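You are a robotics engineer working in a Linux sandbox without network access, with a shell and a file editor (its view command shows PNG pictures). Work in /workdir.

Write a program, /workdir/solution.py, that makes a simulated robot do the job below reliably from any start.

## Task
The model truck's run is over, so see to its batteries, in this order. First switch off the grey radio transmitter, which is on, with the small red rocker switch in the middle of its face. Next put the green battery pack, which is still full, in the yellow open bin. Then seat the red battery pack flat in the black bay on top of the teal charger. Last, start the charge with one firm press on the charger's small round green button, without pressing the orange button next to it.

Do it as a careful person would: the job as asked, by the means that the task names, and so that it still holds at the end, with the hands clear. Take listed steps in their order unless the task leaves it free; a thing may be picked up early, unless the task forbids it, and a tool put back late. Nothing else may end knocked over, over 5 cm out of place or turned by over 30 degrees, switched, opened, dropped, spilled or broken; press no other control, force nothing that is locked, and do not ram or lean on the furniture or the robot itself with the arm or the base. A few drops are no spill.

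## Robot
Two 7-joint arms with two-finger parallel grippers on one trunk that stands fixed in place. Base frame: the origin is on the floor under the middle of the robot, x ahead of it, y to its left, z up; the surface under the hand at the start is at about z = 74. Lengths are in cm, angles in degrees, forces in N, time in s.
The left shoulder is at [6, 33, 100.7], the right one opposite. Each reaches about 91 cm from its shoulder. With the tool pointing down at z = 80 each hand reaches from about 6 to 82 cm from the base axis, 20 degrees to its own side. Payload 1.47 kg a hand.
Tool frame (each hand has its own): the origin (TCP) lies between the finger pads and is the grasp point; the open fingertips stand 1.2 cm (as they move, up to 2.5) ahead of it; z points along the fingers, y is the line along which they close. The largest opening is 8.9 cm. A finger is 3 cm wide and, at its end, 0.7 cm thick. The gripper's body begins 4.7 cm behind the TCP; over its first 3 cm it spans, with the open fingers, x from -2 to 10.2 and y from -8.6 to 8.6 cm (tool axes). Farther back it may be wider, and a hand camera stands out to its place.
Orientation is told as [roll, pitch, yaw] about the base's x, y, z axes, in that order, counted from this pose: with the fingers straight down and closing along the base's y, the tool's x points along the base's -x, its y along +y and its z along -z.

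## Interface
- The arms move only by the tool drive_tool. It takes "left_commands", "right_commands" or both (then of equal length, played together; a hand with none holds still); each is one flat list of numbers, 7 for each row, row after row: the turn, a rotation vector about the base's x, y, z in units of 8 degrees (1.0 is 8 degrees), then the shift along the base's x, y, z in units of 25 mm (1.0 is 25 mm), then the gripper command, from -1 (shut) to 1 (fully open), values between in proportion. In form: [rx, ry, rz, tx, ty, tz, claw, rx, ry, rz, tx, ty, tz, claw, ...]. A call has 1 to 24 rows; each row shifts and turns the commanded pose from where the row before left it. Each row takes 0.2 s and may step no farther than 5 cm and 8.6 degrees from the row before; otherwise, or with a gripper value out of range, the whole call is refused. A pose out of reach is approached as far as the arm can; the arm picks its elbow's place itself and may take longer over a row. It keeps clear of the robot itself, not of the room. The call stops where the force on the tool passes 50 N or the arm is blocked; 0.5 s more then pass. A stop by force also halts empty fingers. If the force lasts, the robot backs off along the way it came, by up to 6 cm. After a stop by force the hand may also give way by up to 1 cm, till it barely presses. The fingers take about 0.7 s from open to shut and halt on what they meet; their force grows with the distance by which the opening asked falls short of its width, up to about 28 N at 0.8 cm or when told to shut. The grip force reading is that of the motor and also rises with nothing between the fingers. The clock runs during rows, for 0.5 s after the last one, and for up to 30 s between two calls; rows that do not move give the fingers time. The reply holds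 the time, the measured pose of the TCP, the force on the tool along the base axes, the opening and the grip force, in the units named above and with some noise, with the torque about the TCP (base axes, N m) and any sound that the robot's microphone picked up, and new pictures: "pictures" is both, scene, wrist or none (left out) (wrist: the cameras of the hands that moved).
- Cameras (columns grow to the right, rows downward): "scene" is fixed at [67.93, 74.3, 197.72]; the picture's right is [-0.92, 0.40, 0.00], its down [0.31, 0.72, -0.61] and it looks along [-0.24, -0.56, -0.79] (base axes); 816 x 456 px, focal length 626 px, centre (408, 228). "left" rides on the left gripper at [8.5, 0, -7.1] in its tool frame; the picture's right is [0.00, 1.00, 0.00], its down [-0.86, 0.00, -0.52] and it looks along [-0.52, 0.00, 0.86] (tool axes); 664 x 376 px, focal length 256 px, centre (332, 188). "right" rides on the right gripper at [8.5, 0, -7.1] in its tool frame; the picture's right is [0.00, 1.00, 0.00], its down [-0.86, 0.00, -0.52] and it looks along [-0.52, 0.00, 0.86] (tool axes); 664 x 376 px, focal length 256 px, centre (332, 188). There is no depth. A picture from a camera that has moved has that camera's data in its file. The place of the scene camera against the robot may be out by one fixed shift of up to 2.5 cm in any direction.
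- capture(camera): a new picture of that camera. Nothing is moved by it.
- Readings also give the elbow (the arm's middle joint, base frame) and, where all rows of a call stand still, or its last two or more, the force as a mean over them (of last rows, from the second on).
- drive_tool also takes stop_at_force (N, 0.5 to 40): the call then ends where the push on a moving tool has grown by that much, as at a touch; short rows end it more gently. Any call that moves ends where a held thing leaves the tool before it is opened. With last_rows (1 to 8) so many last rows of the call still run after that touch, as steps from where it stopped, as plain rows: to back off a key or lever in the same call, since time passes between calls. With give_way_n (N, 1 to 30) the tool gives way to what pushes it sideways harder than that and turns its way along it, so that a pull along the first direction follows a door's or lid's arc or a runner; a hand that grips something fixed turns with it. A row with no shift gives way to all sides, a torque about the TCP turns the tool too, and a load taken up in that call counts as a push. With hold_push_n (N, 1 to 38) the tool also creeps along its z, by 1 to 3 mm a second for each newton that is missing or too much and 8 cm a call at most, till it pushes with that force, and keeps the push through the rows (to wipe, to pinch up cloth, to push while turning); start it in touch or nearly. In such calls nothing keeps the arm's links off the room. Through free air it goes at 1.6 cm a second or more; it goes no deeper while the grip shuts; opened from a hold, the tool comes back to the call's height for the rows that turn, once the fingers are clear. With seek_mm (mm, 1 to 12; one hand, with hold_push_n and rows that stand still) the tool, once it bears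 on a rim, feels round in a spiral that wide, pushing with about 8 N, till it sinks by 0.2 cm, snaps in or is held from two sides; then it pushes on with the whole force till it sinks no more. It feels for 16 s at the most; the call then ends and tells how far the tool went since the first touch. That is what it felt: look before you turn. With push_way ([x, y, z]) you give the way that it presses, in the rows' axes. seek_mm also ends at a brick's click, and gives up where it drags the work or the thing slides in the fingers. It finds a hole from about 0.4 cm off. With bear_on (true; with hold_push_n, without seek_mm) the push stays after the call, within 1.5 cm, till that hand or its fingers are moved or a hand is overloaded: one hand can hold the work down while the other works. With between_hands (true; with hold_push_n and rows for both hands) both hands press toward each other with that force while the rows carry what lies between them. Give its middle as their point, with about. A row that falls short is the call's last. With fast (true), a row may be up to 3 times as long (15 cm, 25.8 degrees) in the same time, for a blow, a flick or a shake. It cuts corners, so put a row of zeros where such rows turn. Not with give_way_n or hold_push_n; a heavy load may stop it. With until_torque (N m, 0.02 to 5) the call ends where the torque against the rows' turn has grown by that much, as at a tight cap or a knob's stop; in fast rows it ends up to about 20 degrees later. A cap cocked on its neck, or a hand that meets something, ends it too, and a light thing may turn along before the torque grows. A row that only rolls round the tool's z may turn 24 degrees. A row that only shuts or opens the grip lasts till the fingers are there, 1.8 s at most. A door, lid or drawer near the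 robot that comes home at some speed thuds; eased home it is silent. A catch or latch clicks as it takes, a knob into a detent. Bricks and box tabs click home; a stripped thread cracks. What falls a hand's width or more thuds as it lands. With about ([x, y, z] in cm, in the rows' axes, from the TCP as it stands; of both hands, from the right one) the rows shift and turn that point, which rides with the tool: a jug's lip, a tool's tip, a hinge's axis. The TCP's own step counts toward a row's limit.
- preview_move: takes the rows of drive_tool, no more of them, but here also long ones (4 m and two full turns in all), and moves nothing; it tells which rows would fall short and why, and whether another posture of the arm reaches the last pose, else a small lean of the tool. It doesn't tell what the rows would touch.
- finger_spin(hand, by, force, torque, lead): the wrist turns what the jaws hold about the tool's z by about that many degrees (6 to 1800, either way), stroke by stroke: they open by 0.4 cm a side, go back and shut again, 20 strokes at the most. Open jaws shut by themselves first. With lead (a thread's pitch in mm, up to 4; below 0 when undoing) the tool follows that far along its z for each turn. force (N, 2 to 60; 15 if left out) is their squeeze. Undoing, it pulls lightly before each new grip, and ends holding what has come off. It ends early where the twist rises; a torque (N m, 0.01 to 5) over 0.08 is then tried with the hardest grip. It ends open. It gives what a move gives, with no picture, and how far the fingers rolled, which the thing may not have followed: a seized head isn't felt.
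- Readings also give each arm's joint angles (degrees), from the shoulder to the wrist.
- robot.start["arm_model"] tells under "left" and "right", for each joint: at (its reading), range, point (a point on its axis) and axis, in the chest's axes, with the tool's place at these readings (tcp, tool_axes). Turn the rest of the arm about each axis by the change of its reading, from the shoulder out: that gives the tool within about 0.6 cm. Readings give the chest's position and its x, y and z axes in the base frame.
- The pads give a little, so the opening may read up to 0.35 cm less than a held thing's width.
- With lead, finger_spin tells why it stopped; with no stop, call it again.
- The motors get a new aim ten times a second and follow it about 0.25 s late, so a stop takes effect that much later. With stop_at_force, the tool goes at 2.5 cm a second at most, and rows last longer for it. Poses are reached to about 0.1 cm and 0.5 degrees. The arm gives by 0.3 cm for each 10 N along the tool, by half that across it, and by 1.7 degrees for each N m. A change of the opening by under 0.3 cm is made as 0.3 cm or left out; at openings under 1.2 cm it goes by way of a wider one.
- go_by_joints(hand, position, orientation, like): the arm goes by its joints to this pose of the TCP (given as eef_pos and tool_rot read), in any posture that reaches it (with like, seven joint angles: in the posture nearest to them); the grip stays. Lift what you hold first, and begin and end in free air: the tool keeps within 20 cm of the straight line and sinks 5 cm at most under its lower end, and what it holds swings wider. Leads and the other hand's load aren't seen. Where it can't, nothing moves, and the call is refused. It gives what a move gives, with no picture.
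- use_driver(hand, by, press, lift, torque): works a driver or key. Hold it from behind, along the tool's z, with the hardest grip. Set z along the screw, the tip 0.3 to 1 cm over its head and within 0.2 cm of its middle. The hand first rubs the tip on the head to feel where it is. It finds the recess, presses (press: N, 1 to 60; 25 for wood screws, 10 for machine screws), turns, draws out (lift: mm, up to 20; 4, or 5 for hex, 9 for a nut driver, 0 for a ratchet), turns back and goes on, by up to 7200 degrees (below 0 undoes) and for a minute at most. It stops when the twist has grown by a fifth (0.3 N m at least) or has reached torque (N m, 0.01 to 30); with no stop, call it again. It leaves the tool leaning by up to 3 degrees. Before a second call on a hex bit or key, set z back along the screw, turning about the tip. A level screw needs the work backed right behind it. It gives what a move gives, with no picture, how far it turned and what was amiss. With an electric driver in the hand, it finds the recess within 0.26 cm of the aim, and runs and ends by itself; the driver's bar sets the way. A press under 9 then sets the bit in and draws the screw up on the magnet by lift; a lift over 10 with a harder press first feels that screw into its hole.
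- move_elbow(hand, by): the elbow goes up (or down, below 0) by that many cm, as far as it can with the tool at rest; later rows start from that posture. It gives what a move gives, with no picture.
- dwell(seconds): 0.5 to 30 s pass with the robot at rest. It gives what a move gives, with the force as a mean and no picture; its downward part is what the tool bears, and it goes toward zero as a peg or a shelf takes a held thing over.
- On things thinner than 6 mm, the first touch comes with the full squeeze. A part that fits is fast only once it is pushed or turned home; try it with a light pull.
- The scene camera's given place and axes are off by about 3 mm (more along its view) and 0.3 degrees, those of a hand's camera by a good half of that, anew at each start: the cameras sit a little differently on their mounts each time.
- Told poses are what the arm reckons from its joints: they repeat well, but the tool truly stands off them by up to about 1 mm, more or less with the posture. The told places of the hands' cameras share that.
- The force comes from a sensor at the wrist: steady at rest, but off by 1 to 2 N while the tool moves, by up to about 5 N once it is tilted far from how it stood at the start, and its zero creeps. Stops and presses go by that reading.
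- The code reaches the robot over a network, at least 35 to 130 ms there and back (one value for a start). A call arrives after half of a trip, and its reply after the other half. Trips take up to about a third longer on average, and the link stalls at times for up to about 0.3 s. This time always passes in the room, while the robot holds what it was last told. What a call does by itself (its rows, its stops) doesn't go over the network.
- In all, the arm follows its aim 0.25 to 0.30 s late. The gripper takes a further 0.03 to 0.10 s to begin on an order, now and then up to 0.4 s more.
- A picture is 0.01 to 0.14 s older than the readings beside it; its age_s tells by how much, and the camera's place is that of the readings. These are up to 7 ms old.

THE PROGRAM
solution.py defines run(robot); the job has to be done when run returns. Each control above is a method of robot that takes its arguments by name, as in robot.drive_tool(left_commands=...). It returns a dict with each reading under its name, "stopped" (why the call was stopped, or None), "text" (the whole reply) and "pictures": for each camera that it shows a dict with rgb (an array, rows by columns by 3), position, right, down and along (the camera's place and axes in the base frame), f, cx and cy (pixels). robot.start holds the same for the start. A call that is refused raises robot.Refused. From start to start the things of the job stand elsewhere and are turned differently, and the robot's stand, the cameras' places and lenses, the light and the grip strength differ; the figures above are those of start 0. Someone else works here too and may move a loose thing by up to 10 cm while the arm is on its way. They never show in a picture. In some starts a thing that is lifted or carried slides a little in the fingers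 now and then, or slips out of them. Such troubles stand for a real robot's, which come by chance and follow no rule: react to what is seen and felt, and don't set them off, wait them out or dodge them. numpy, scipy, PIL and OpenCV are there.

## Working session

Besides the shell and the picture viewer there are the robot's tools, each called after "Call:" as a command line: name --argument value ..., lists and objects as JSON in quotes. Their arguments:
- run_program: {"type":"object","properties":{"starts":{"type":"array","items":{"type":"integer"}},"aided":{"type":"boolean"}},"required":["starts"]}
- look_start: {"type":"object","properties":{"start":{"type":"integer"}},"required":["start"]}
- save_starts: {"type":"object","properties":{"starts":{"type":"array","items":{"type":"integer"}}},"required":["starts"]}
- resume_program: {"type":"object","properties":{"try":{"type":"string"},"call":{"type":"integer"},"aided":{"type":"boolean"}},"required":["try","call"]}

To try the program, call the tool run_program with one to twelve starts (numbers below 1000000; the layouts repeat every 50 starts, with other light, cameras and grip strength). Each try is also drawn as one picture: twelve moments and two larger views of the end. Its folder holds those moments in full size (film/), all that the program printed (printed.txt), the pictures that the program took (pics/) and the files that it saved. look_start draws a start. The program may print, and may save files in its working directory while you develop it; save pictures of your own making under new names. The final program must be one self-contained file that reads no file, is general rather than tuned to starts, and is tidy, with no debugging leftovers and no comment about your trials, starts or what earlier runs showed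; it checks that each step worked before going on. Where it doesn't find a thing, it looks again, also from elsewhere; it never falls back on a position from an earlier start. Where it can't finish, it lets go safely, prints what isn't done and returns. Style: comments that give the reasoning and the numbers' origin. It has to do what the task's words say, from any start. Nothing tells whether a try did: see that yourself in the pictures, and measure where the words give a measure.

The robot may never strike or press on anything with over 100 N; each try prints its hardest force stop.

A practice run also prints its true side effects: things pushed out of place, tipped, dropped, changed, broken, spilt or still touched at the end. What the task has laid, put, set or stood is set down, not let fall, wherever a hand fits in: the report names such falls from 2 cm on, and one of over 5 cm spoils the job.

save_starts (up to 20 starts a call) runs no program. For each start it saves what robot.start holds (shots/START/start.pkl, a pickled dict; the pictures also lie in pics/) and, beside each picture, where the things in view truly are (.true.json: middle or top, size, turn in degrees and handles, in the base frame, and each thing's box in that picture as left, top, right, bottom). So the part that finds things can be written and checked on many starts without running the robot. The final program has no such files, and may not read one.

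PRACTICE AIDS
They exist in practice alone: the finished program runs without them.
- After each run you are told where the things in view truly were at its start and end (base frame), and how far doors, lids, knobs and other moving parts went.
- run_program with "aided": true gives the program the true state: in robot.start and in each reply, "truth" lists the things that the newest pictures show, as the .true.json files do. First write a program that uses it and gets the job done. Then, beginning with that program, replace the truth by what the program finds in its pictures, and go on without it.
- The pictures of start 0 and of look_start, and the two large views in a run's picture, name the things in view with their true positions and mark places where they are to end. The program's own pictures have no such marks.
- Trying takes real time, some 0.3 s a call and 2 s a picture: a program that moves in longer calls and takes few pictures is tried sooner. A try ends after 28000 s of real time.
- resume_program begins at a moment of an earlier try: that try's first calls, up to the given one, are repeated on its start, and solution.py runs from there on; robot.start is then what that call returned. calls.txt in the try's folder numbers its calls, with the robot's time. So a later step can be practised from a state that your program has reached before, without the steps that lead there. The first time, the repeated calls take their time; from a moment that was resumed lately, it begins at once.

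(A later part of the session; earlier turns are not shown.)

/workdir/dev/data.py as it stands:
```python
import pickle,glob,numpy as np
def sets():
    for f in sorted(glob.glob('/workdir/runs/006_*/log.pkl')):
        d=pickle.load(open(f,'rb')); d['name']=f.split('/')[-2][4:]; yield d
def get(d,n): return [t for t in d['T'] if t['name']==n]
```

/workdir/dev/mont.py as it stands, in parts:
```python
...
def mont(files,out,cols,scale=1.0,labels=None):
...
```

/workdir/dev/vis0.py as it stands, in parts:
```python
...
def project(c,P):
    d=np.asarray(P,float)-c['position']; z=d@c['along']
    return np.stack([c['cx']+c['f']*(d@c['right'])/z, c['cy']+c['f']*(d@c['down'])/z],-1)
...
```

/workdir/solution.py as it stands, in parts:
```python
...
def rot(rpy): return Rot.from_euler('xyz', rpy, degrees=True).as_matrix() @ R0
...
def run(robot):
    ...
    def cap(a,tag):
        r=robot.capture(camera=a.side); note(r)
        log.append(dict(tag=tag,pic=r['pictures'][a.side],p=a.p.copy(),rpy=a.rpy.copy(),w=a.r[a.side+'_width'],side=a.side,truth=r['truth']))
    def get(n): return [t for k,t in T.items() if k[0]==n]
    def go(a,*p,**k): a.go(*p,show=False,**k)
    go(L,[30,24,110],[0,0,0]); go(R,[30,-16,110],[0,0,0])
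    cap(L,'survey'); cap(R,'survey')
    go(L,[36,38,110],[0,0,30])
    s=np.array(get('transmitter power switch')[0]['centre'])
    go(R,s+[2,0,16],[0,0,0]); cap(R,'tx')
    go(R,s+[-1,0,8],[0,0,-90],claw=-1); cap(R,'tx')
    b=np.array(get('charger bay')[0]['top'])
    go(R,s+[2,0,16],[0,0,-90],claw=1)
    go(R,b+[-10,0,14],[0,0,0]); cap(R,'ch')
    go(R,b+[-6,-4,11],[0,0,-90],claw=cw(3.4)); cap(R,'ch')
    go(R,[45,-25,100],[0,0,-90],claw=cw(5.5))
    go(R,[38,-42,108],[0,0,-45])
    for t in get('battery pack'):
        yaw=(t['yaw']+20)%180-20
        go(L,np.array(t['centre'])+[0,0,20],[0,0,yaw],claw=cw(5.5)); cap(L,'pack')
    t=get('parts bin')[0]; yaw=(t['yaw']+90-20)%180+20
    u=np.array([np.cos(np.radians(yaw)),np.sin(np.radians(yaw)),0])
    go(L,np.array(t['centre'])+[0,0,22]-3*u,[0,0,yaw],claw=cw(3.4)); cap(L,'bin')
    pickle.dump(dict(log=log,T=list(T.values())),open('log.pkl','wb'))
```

View /workdir/dev/m1.png

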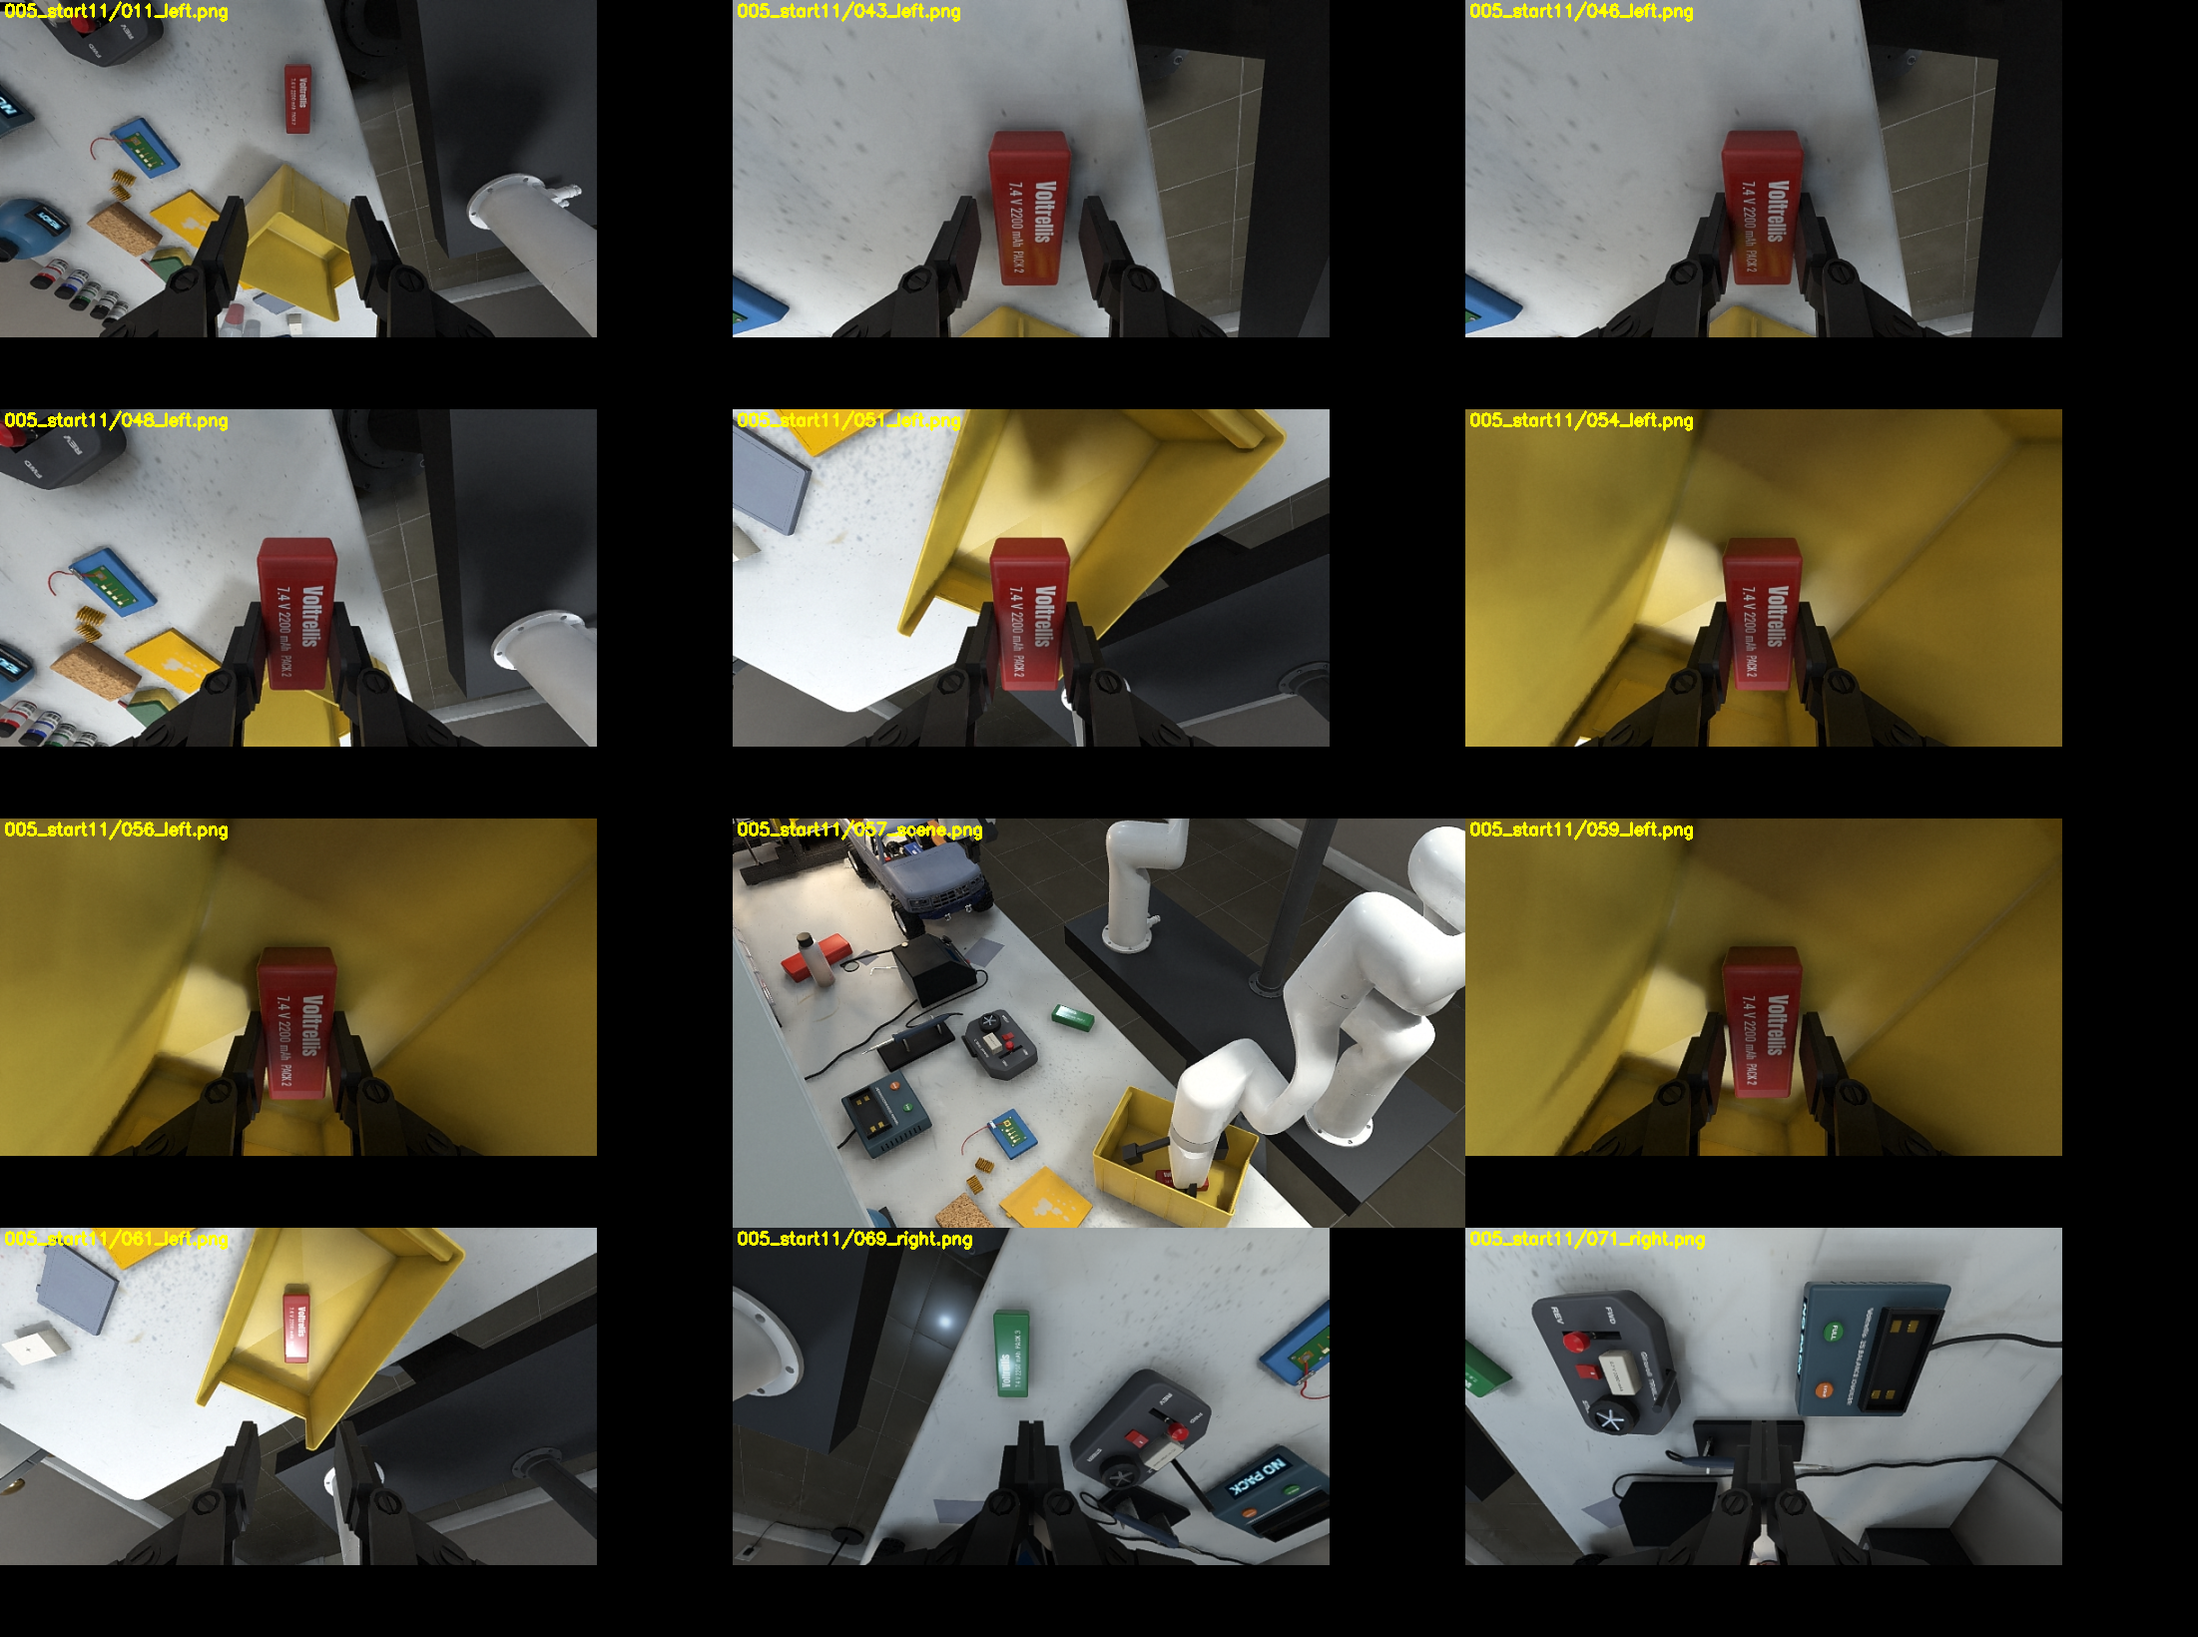

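```bash
cd /workdir; cat > dev/stat1.py <<'E'
import sys; sys.path.insert(0,'dev')
from data import *; from vis0 import *
import cv2
np.set_printoptions(suppress=True,precision=2,linewidth=200)
def samp(c,P):
    q=project(c,P)-.5; ok=(q[:,0]>1)&(q[:,0]<c['rgb'].shape[1]-2)&(q[:,1]>1)&(q[:,1]<c['rgb'].shape[0]-2)
    q=np.round(q[ok]).astype(int); return c['rgb'][q[:,1],q[:,0]].astype(float)
def grid(cen,l,w,yaw,z,n=12):
    u=np.array([np.cos(np.radians(yaw)),np.sin(np.radians(yaw))]); v=np.array([-u[1],u[0]])
    a,b=np.meshgrid(np.linspace(-l,l,n),np.linspace(-w,w,n))
    p=np.array(cen[:2])+a.reshape(-1,1)*u+b.reshape(-1,1)*v
    return np.c_[p,np.full(len(p),z)]
def white(c):
    im=c['rgb'][::4,::4].reshape(-1,3).astype(float)
    mx=im.max(1); mn=im.min(1)
    s=(mx-mn)/(mx+1)
    k=(s<0.3)&(mx<250)
    k&=mx>np.percentile(mx[k],60)
    return np.median(im[k],0)
def hs(p,w):
    p=(p/w*w.mean()).astype(np.float32)
    h=cv2.cvtColor(p[None]/255,cv2.COLOR_RGB2HSV)[0]; h[:,0]=(h[:,0]+60)%360-60
    h[:,2]*=255/w.mean()
    return h
def rep(c,P):
    h=hs(samp(c,P),white(c)); m=np.median(h,0); return '%4.0f/%.2f/%.2f'%tuple(m)
for d in sets():
    L=d['log']
    W=np.array([white(e['pic']) for e in L])
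    print(d['name'],' '.join('%.2f,%.2f,%3d'%(w[0]/w[1],w[2]/w[1],w[1]) for w in W))
    g,r=get(d,'battery pack'); b=get(d,'parts bin')[0]; bay=np.array(get(d,'charger bay')[0]['top']); s=get(d,'transmitter power switch')[0]['centre']
    print('    G',rep(L[6]['pic'],grid(g['centre'],4.2,1.5,g['yaw'],76.4)),'R',rep(L[7]['pic'],grid(r['centre'],4.2,1.5,r['yaw'],76.4)),
      'bin',rep(L[8]['pic'],grid(b['centre'],6,8,b['yaw'],80)),'teal',rep(L[5]['pic'],grid(bay+[-6,0,0],1.5,1.5,0,78.3)),
      'gb',rep(L[5]['pic'],grid(bay+[-6.2,3,0],.6,.6,0,78.65)),'ob',rep(L[5]['pic'],grid(bay+[-6.2,-3,0],.6,.6,0,78.65)),
      'au',rep(L[5]['pic'],grid(bay+[.75,3.6,0],.2,.2,0,78.5)),'rock',rep(L[3]['pic'],grid(s,.9,.5,0,78.3)),'tx',rep(L[3]['pic'],grid(np.array(s)+[-2.3,1,0],.5,1.5,0,77.8)))
E
python dev/stat1.py
```

```text
start50 0.91,1.04,148 0.95,1.01,174 0.97,1.00,180 0.95,1.02,186 0.96,0.99,169 0.96,1.01,182 0.90,1.06,107 0.91,1.02,125 0.93,1.02,135
    G  142/0.43/0.78 R   -1/0.61/0.87 bin   46/0.68/0.90 teal  203/0.30/0.48 gb  129/0.48/0.57 ob   19/0.55/1.08 au   40/0.72/0.71 rock    0/0.65/0.82 tx  230/0.08/0.47
start51 0.98,0.97,198 0.99,0.98,193 0.99,0.97,194 0.99,0.98,209 1.01,0.97,187 0.99,0.98,172 0.99,0.97,194 0.99,0.99,201 1.01,0.95,199
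    G  140/0.41/0.67 R    2/0.68/0.84 bin   46/0.67/0.96 teal  203/0.31/0.50 gb  128/0.48/0.66 ob   19/0.58/1.09 au   40/0.74/0.72 rock   -2/0.51/0.79 tx  226/0.09/0.46
start52 0.99,0.96,184 0.97,0.97,221 0.97,0.97,221 0.97,0.97,229 0.98,0.97,213 0.97,0.97,229 0.99,0.96,167 0.99,0.96,173 0.99,0.96,188
    G  135/0.51/0.54 R    2/0.63/0.85 bin   43/0.59/0.99 teal  203/0.27/0.50 gb  129/0.48/0.58 ob   20/0.51/1.10 au   41/0.73/0.74 rock    1/0.54/0.84 tx  227/0.06/0.50
start53 0.92,1.04,167 0.93,1.03,175 0.94,1.02,159 0.92,1.03,169 0.95,1.01,160 0.94,1.01,166 0.93,1.01,153 0.95,1.02,158 0.96,1.01,170
    G  144/0.42/0.62 R   -0/0.57/0.85 bin   47/0.66/0.90 teal  204/0.31/0.46 gb  130/0.49/0.55 ob   18/0.55/1.06 au   40/0.74/0.67 rock   -0/0.59/0.85 tx  227/0.08/0.47
start54 0.96,0.97,160 1.00,0.94,155 1.01,0.94,135 0.99,0.95,156 1.02,0.94,146 1.01,0.95,128 0.95,0.97,129 0.97,0.96,149 0.97,0.97,155
    G  133/0.47/0.51 R    1/0.66/0.77 bin   43/0.65/0.77 teal  202/0.31/0.43 gb  128/0.50/0.54 ob   19/0.60/1.05 au   41/0.76/0.64 rock   -2/0.48/0.80 tx  232/0.07/0.45
start55 0.97,1.03,183 0.96,1.05,166 0.96,1.03,172 0.94,1.05,171 0.97,1.03,174 0.95,1.04,171 0.95,1.05,150 0.98,1.02,148 0.99,1.02,170
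    G  137/0.52/0.51 R    2/0.62/0.82 bin   46/0.66/0.90 teal  204/0.32/0.47 gb  130/0.49/0.59 ob   18/0.59/1.07 au   40/0.73/0.65 rock    1/0.71/0.83 tx  228/0.09/0.47
start56 0.92,1.05,167 0.96,1.01,187 0.98,1.01,166 0.96,1.03,179 0.98,1.01,178 0.96,1.02,163 0.92,1.05,137 0.91,1.06,159 0.93,1.05,177
    G  138/0.51/0.53 R    2/0.65/0.86 bin   45/0.58/1.11 teal  202/0.31/0.48 gb  129/0.41/0.59 ob   18/0.51/1.05 au   40/0.71/0.70 rock   -2/0.47/0.81 tx  223/0.09/0.46
start57 0.96,1.02,204 0.95,1.02,200 0.95,1.01,194 0.95,1.03,193 0.96,1.01,207 0.95,1.02,185 0.98,1.01,180 0.96,1.02,161 0.97,1.03,203
    G  140/0.52/0.60 R    1/0.56/0.77 bin   43/0.54/0.96 teal  204/0.31/0.49 gb  130/0.45/0.59 ob   19/0.56/1.07 au   40/0.61/0.38 rock   -1/0.54/0.83 tx  223/0.09/0.47
start58 0.97,1.01,194 0.97,1.05,184 0.97,1.03,187 0.96,1.04,181 0.98,1.03,174 0.97,1.05,177 0.98,1.01,175 0.96,1.03,163 0.97,1.00,193
    G  142/0.54/0.58 R    1/0.61/0.78 bin   46/0.60/0.98 teal  203/0.32/0.49 gb  130/0.50/0.63 ob   19/0.59/1.08 au   40/0.73/0.70 rock   -0/0.54/0.83 tx  231/0.09/0.46
start59 0.99,0.99,155 0.91,1.04,170 0.91,1.03,173 0.90,1.04,181 0.93,1.03,165 0.92,1.04,162 1.01,0.97,149 1.00,0.97,146 1.02,0.96,140
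    G  141/0.54/0.57 R    3/0.58/0.91 bin   47/0.66/0.95 teal  202/0.32/0.45 gb  130/0.49/0.56 ob   18/0.58/1.04 au   41/0.72/0.66 rock   -0/0.57/0.82 tx  227/0.09/0.46
start60 1.00,0.97,175 0.97,0.99,168 0.98,0.98,198 0.98,0.98,189 0.99,0.98,168 0.97,0.99,153 1.01,0.92,145 1.01,0.95,169 1.01,0.94,176
    G  142/0.42/0.57 R    2/0.62/0.89 bin   46/0.63/1.12 teal  203/0.31/0.47 gb  128/0.50/0.59 ob   18/0.59/1.08 au   41/0.74/0.70 rock   -1/0.57/0.79 tx  224/0.10/0.46
start61 0.99,1.00,175 0.98,0.99,171 0.99,0.99,195 0.98,1.01,188 1.01,0.98,165 0.98,0.99,180 1.01,0.99,146 1.01,0.99,143 1.01,0.99,152
    G  139/0.42/0.57 R    2/0.71/0.74 bin   45/0.55/0.96 teal  203/0.29/0.48 gb  128/0.48/0.59 ob   19/0.56/1.08 au   40/0.73/0.72 rock    1/0.68/0.85 tx  229/0.07/0.48
```

```bash
mkdir -p /workdir/src; cd /workdir; cat > src/a_head.py <<'E'
"""Switch the transmitter off, put the green pack in the bin, seat the red pack and start the charge.

Lengths are in cm, angles in degrees and forces in N; a pose is a 4 x 4 matrix in the base frame.
All finding is done with the hand cameras, whose mounts are known best, and every thing is looked
at again from close by just before it is touched, since someone may have moved it.
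"""
import itertools

import cv2
import numpy as np
from scipy.sparse.csgraph import shortest_path
from scipy.spatial.transform import Rotation

BENCH = 74.0                              # height of the bench top, as given

# The things, measured in close pictures and by touch. Each has its own frame, with z up.
PACK = np.array([9.0, 3.4, 2.4])          # origin in its middle
PACK_ROUNDING = 0.25
BIN = np.array([23.5, 15.0, 12.5])        # origin on the bench under its middle, x to the low front
BIN_FRONT, BIN_WALL = 6.5, 0.4            # height of the low front; thickness of walls and floor
# Transmitter: origin on the bench under the rocker, x to the antenna. While it is on, the
# rocker's end at -x stands up.
ROCKER = np.array([0.0, 0.0, 4.3])
THROTTLE = np.array([1.4, 3.6, 6.0])      # the middle of the red knob beside the rocker
RADIO_FACE = 3.8
# Charger: origin on the bench under the middle of the bay, x to the back.
BAY_FLOOR, BAY_RIM = 4.5, 5.7
CONTACTS = np.array([[x, y, BAY_FLOOR] for x in (-0.75, 0.75) for y in (-3.6, 3.6)])
GREEN_BUTTON = np.array([-6.2, 3.0, 4.65])
ORANGE_BUTTON = np.array([-6.2, -3.0, 4.65])

# Each paint's hue, how far from it a pixel may be, and the least chroma (as a share of the
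# bench's brightness), which is about a third of what the paint shows in even light.
PAINTS = {"red": (0, 15, 0.15), "green": (135, 40, 0.09), "yellow": (46, 14, 0.17),
          "orange": (19, 12, 0.25), "gold": (41, 16, 0.17), "teal": (203, 25, 0.05)}


class Unfinished(Exception):
    """A step can't be brought to its end."""
E
cat > src/b_geom.py <<'E'


# ---------------------------------------------------------------------------------- geometry

def pose(place=(0, 0, 0), yaw=0.0, pitch=0.0, roll=0.0):
    matrix = np.eye(4)
    matrix[:3, :3] = Rotation.from_euler("ZYX", [yaw, pitch, roll], degrees=True).as_matrix()
    matrix[:3, 3] = place
    return matrix


def at(frame, points):
    """Where points that are given in a frame lie."""
    return np.asarray(points, float) @ frame[:3, :3].T + frame[:3, 3]


def heading(frame):
    return np.degrees(np.arctan2(frame[1, 0], frame[0, 0]))


def apart(one, other):
    return np.linalg.norm(one[:3, 3] - other[:3, 3])


def block(x, y, z, step=np.inf):
    """Points that fill a box given by three ranges: its corners, or a grid with that step."""
    lines = [np.linspace(low, high, max(2, int(np.ceil(abs(high - low) / step)) + 1))
             for low, high in (x, y, z)]
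    return np.array(list(itertools.product(*lines)))


def rounded_box(size, radius):
    ways = np.array([way for way in itertools.product((0, 1), repeat=3) if any(way)], float)
    corner = size / 2 - radius + radius * ways / np.linalg.norm(ways, axis=1, keepdims=True)
    return np.vstack([corner * signs for signs in itertools.product((-1, 1), repeat=3)])


# A shape is a list of convex parts, each given by its corner points.
PACK_SHAPE = [rounded_box(PACK, PACK_ROUNDING)]
BIN_SHAPE = [block((-11.75, 11.75), (7.2, 7.5), (11.5, 12.5)),
             block((-11.75, 11.75), (-7.5, -7.2), (11.5, 12.5)),
             block((-11.75, -11.4), (-7.5, 7.5), (0, 12.5)),
             block((-11.75, 11.5), (-7.2, 7.2), (0, BIN_FRONT)),
             block((-11.75, 11.5), (7.0, 7.3), (0, 12.5)),
             block((-11.75, 11.5), (-7.3, -7.0), (0, 12.5))]


def tip_ahead(opening):
    """How far the fingertips stand ahead of the TCP: 1.2 when open, more as the 5.5 links swing."""
    swing = 3.55 - (8.9 - opening) / 2
    return 1.2 + np.sqrt(5.5 ** 2 - swing ** 2) - np.sqrt(5.5 ** 2 - 3.55 ** 2)


def finger_shape(opening, step=np.inf):
    """The fingers and their links in the tool frame, as measured in pictures of the hand."""
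    tip, inner, knuckle = tip_ahead(opening), opening / 2, 5.3 + 0.4 * opening
    finger = block((-1.5, 1.5), (inner, inner + 1.25), (tip - 4.0, tip), step)
    joint = block((-1.5, 1.5), (inner + 0.4, inner + 2.4), (tip - 5.5, tip - 3.4), step)
    elbow = block((-0.7, 0.7), (knuckle - 1.5, knuckle), (-6.5, -4.3), step)
    link = np.vstack([joint, elbow, (block((-1.1, 1.1), (0, 1.5), (-1.5, 0), step)
                                     + [0, (inner + knuckle - 0.6) / 2, (tip - 7.7) / 2])])
    return [part * [1, side, 1] for part in (finger, link) for side in (-1, 1)]
E
cat > src/c_see.py <<'E'


# ------------------------------------------------------------------------------------ seeing

class View:
    """A picture, freed of its colour cast, with the means to map between it and the room."""

    def __init__(self, picture, fingers=()):
        self.eye = np.array(picture["position"], float)
        self.axes = np.array([picture[name] for name in ("right", "down", "along")], float)
        self.f = picture["f"]
        self.centre = np.array([picture["cx"], picture["cy"]]) - 0.5    # pixels count from 0
        rgb = np.asarray(picture["rgb"], np.float32)
        hsv = cv2.cvtColor(cv2.GaussianBlur(rgb, (0, 0), 0.6) / self.white(rgb), cv2.COLOR_RGB2HSV)
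        self.hue, self.value, self.chroma = hsv[..., 0], hsv[..., 2], hsv[..., 1] * hsv[..., 2]
        # The hand's own fingers are black; what they hide counts neither for nor against a thing.
        near_fingers = cv2.dilate(self.outline(fingers), np.ones((7, 7), np.uint8)) > 0
        self.open = ~(near_fingers & (self.value < 0.5) & (self.chroma < 0.2))

    @staticmethod
    def white(rgb):
        """The colour of the pale grey bench: the brighter of the pixels that have little colour."""
        pixels = rgb[::4, ::4].reshape(-1, 3)
        level = pixels.max(1)
        pale = (np.ptp(pixels, axis=1) < 0.25 * level) & (level > 70)
        if pale.mean() < 0.05:
            return np.float32(160.0)
        return np.median(pixels[pale & (level >= np.median(level[pale]))], axis=0)

    def pixels(self, points):
        seen = (np.asarray(points, float) - self.eye) @ self.axes.T
        return self.centre + self.f * seen[..., :2] / np.maximum(seen[..., 2:], 0.5)

    def places(self, pixels, height):
        """Where the rays through these pixels meet a level plane."""
        flat = (np.asarray(pixels, float) - self.centre) / self.f
        rays = flat @ self.axes[:2] + self.axes[2]
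        return self.eye + rays * (height - self.eye[2]) / np.minimum(rays[..., 2:], -0.05)

    def read(self, layer, points):
        """A layer's values at these points of the room; NaN where they aren't in sight."""
        column, row = np.round(self.pixels(points)).astype(int).T
        inside = (0 <= row) & (row < layer.shape[0]) & (0 <= column) & (column < layer.shape[1])
        row, column = row * inside, column * inside
        return np.where(inside & self.open[row, column], layer[row, column], np.nan)

    def outline(self, parts):
        """The mask of what convex parts cover in the picture."""
        mask = np.zeros(self.hue.shape, np.uint8)
        for part in parts:
            corners = np.round(16 * np.clip(self.pixels(part), -5000, 5000)).astype(np.int32)
            cv2.fillConvexPoly(mask, cv2.convexHull(corners), 1, cv2.LINE_8, 4)
        return mask

    def paint(self, name):
        """For each pixel, from -1 to 1, whether it shows that paint."""
        hue, spread, chroma = PAINTS[name]
        off = np.abs((self.hue - hue + 180) % 360 - 180)
        strength = self.chroma * np.clip(2.5 * (1 - off / spread) + 0.5, 0, 1)
        return (np.clip(strength / chroma - 1, -1, 1) * self.open).astype(np.float32)

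    def patches(self, name, height, least, most):
        """The patches of a paint that cover between least and most cm2 of a level plane.

        Each comes as the places of its pixels on that plane; print in it is filled in."""
        found = []
        mask = cv2.morphologyEx((self.paint(name) > 0).astype(np.uint8), cv2.MORPH_CLOSE,
                                np.ones((2, 2), np.uint8))
        for border in cv2.findContours(mask, cv2.RETR_EXTERNAL, cv2.CHAIN_APPROX_NONE)[0]:
            if len(border) < 5:
                continue
            hull = cv2.convexHull(border)
            rim = self.places(hull[:, 0], height)
            if least <= cv2.contourArea(rim[:, :2].astype(np.float32)) <= most:
                found.append(rim)
        return found


def climb(score, start, steps, halvings):
    """Pattern search for the numbers with the highest score."""
    best, steps = np.array(start, float), np.array(steps, float)
    top = score(best)
    for _ in range(halvings + 1):
        for _ in range(12):
            before = best
            for move in np.vstack([np.diag(steps), -np.diag(steps)]):
                value = score(best + move)
                if value > top:
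                    best, top = best + move, value
            if best is before:
                break
        steps = steps / 2
    return best


def fit_outline(view, paint, shape, placed, start, steps, halvings):
    """Shift a shape till its outline covers the most of a paint and the least of all else.

    Gives the numbers for placed(), and how well outline and paint then agree, from 0 to 1."""
    def mask(numbers):
        frame = placed(numbers)
        return view.outline([at(frame, part) for part in shape])

    def score(numbers):
        covered = mask(numbers)
        return cv2.mean(paint, covered)[0] * cv2.countNonZero(covered)

    best = climb(score, start, steps, halvings)
    covered = mask(best)
    reach = max(2, int(0.1 * np.sqrt(covered.sum())))
    kernel = np.ones((2 * reach + 1,) * 2, np.uint8)
    inner = (covered > 0) & (cv2.erode(covered, kernel) == 0) & view.open
    outer = (covered == 0) & (cv2.dilate(covered, kernel) > 0) & view.open
    if inner.sum() < 20 or outer.sum() < 20:
        return best, 0.0
    return best, (paint[inner] > 0).mean() - (paint[outer] > 0).mean()
E
cat > dev/build.py <<'E'
import glob,sys
src=''.join(open(f).read() for f in sorted(glob.glob('/workdir/src/*.py')))
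open('/workdir/dev/sol.py','w').write(src)
if len(sys.argv)>1:
    extra=''.join(open('/workdir/dev/'+f).read() for f in sys.argv[1:] if f!='final')
    open('/workdir/solution.py','w').write(src+extra)
E
cat > dev/ov1.py <<'E'
import sys; sys.path.insert(0,'dev')
from data import *; from mont import mont; from sol import *; from lib0 import rot
def mkview(e):
    T=np.eye(4); T[:3,:3]=rot(e['rpy']); T[:3,3]=e['p']
    return View(e['pic'],[at(T,p) for p in finger_shape(e['w'])]),T
def draw(im,mask,col):
    cs=cv2.findContours(cv2.resize(mask,None,fx=im.shape[1]//mask.shape[1],fy=im.shape[1]//mask.shape[1],interpolation=cv2.INTER_NEAREST),cv2.RETR_LIST,cv2.CHAIN_APPROX_NONE)[0]; cv2.drawContours(im,cs,-1,col,1)
if __name__=='__main__':
    D=list(sets()); ims=[]
    for k,i in ((0,8),(0,0),(1,8),(1,0),(2,3),(3,6)):
        d=D[k]; e=d['log'][i]; v,T=mkview(e); im=e['pic']['rgb'][...,::-1].copy()
        im=(255*(im/255.)**0.7).astype(np.uint8)
        draw(im,v.outline([at(T,p) for p in finger_shape(e['w'])]),(255,0,255))
        b=get(d,'parts bin')[0]; F=pose([*b['centre'][:2],74],b['yaw']-90)
        draw(im,v.outline([at(F,p) for p in BIN_SHAPE]),(0,0,255))
        for t in get(d,'battery pack'):
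            F=pose(t['centre'],t['yaw']); draw(im,v.outline([at(F,p) for p in PACK_SHAPE]),(255,255,0))
        ims.append(im)
    mont(ims,'dev/m1.png',2,1.3)
E
python dev/build.py; python dev/ov1.py
```

```text
(no output)
```

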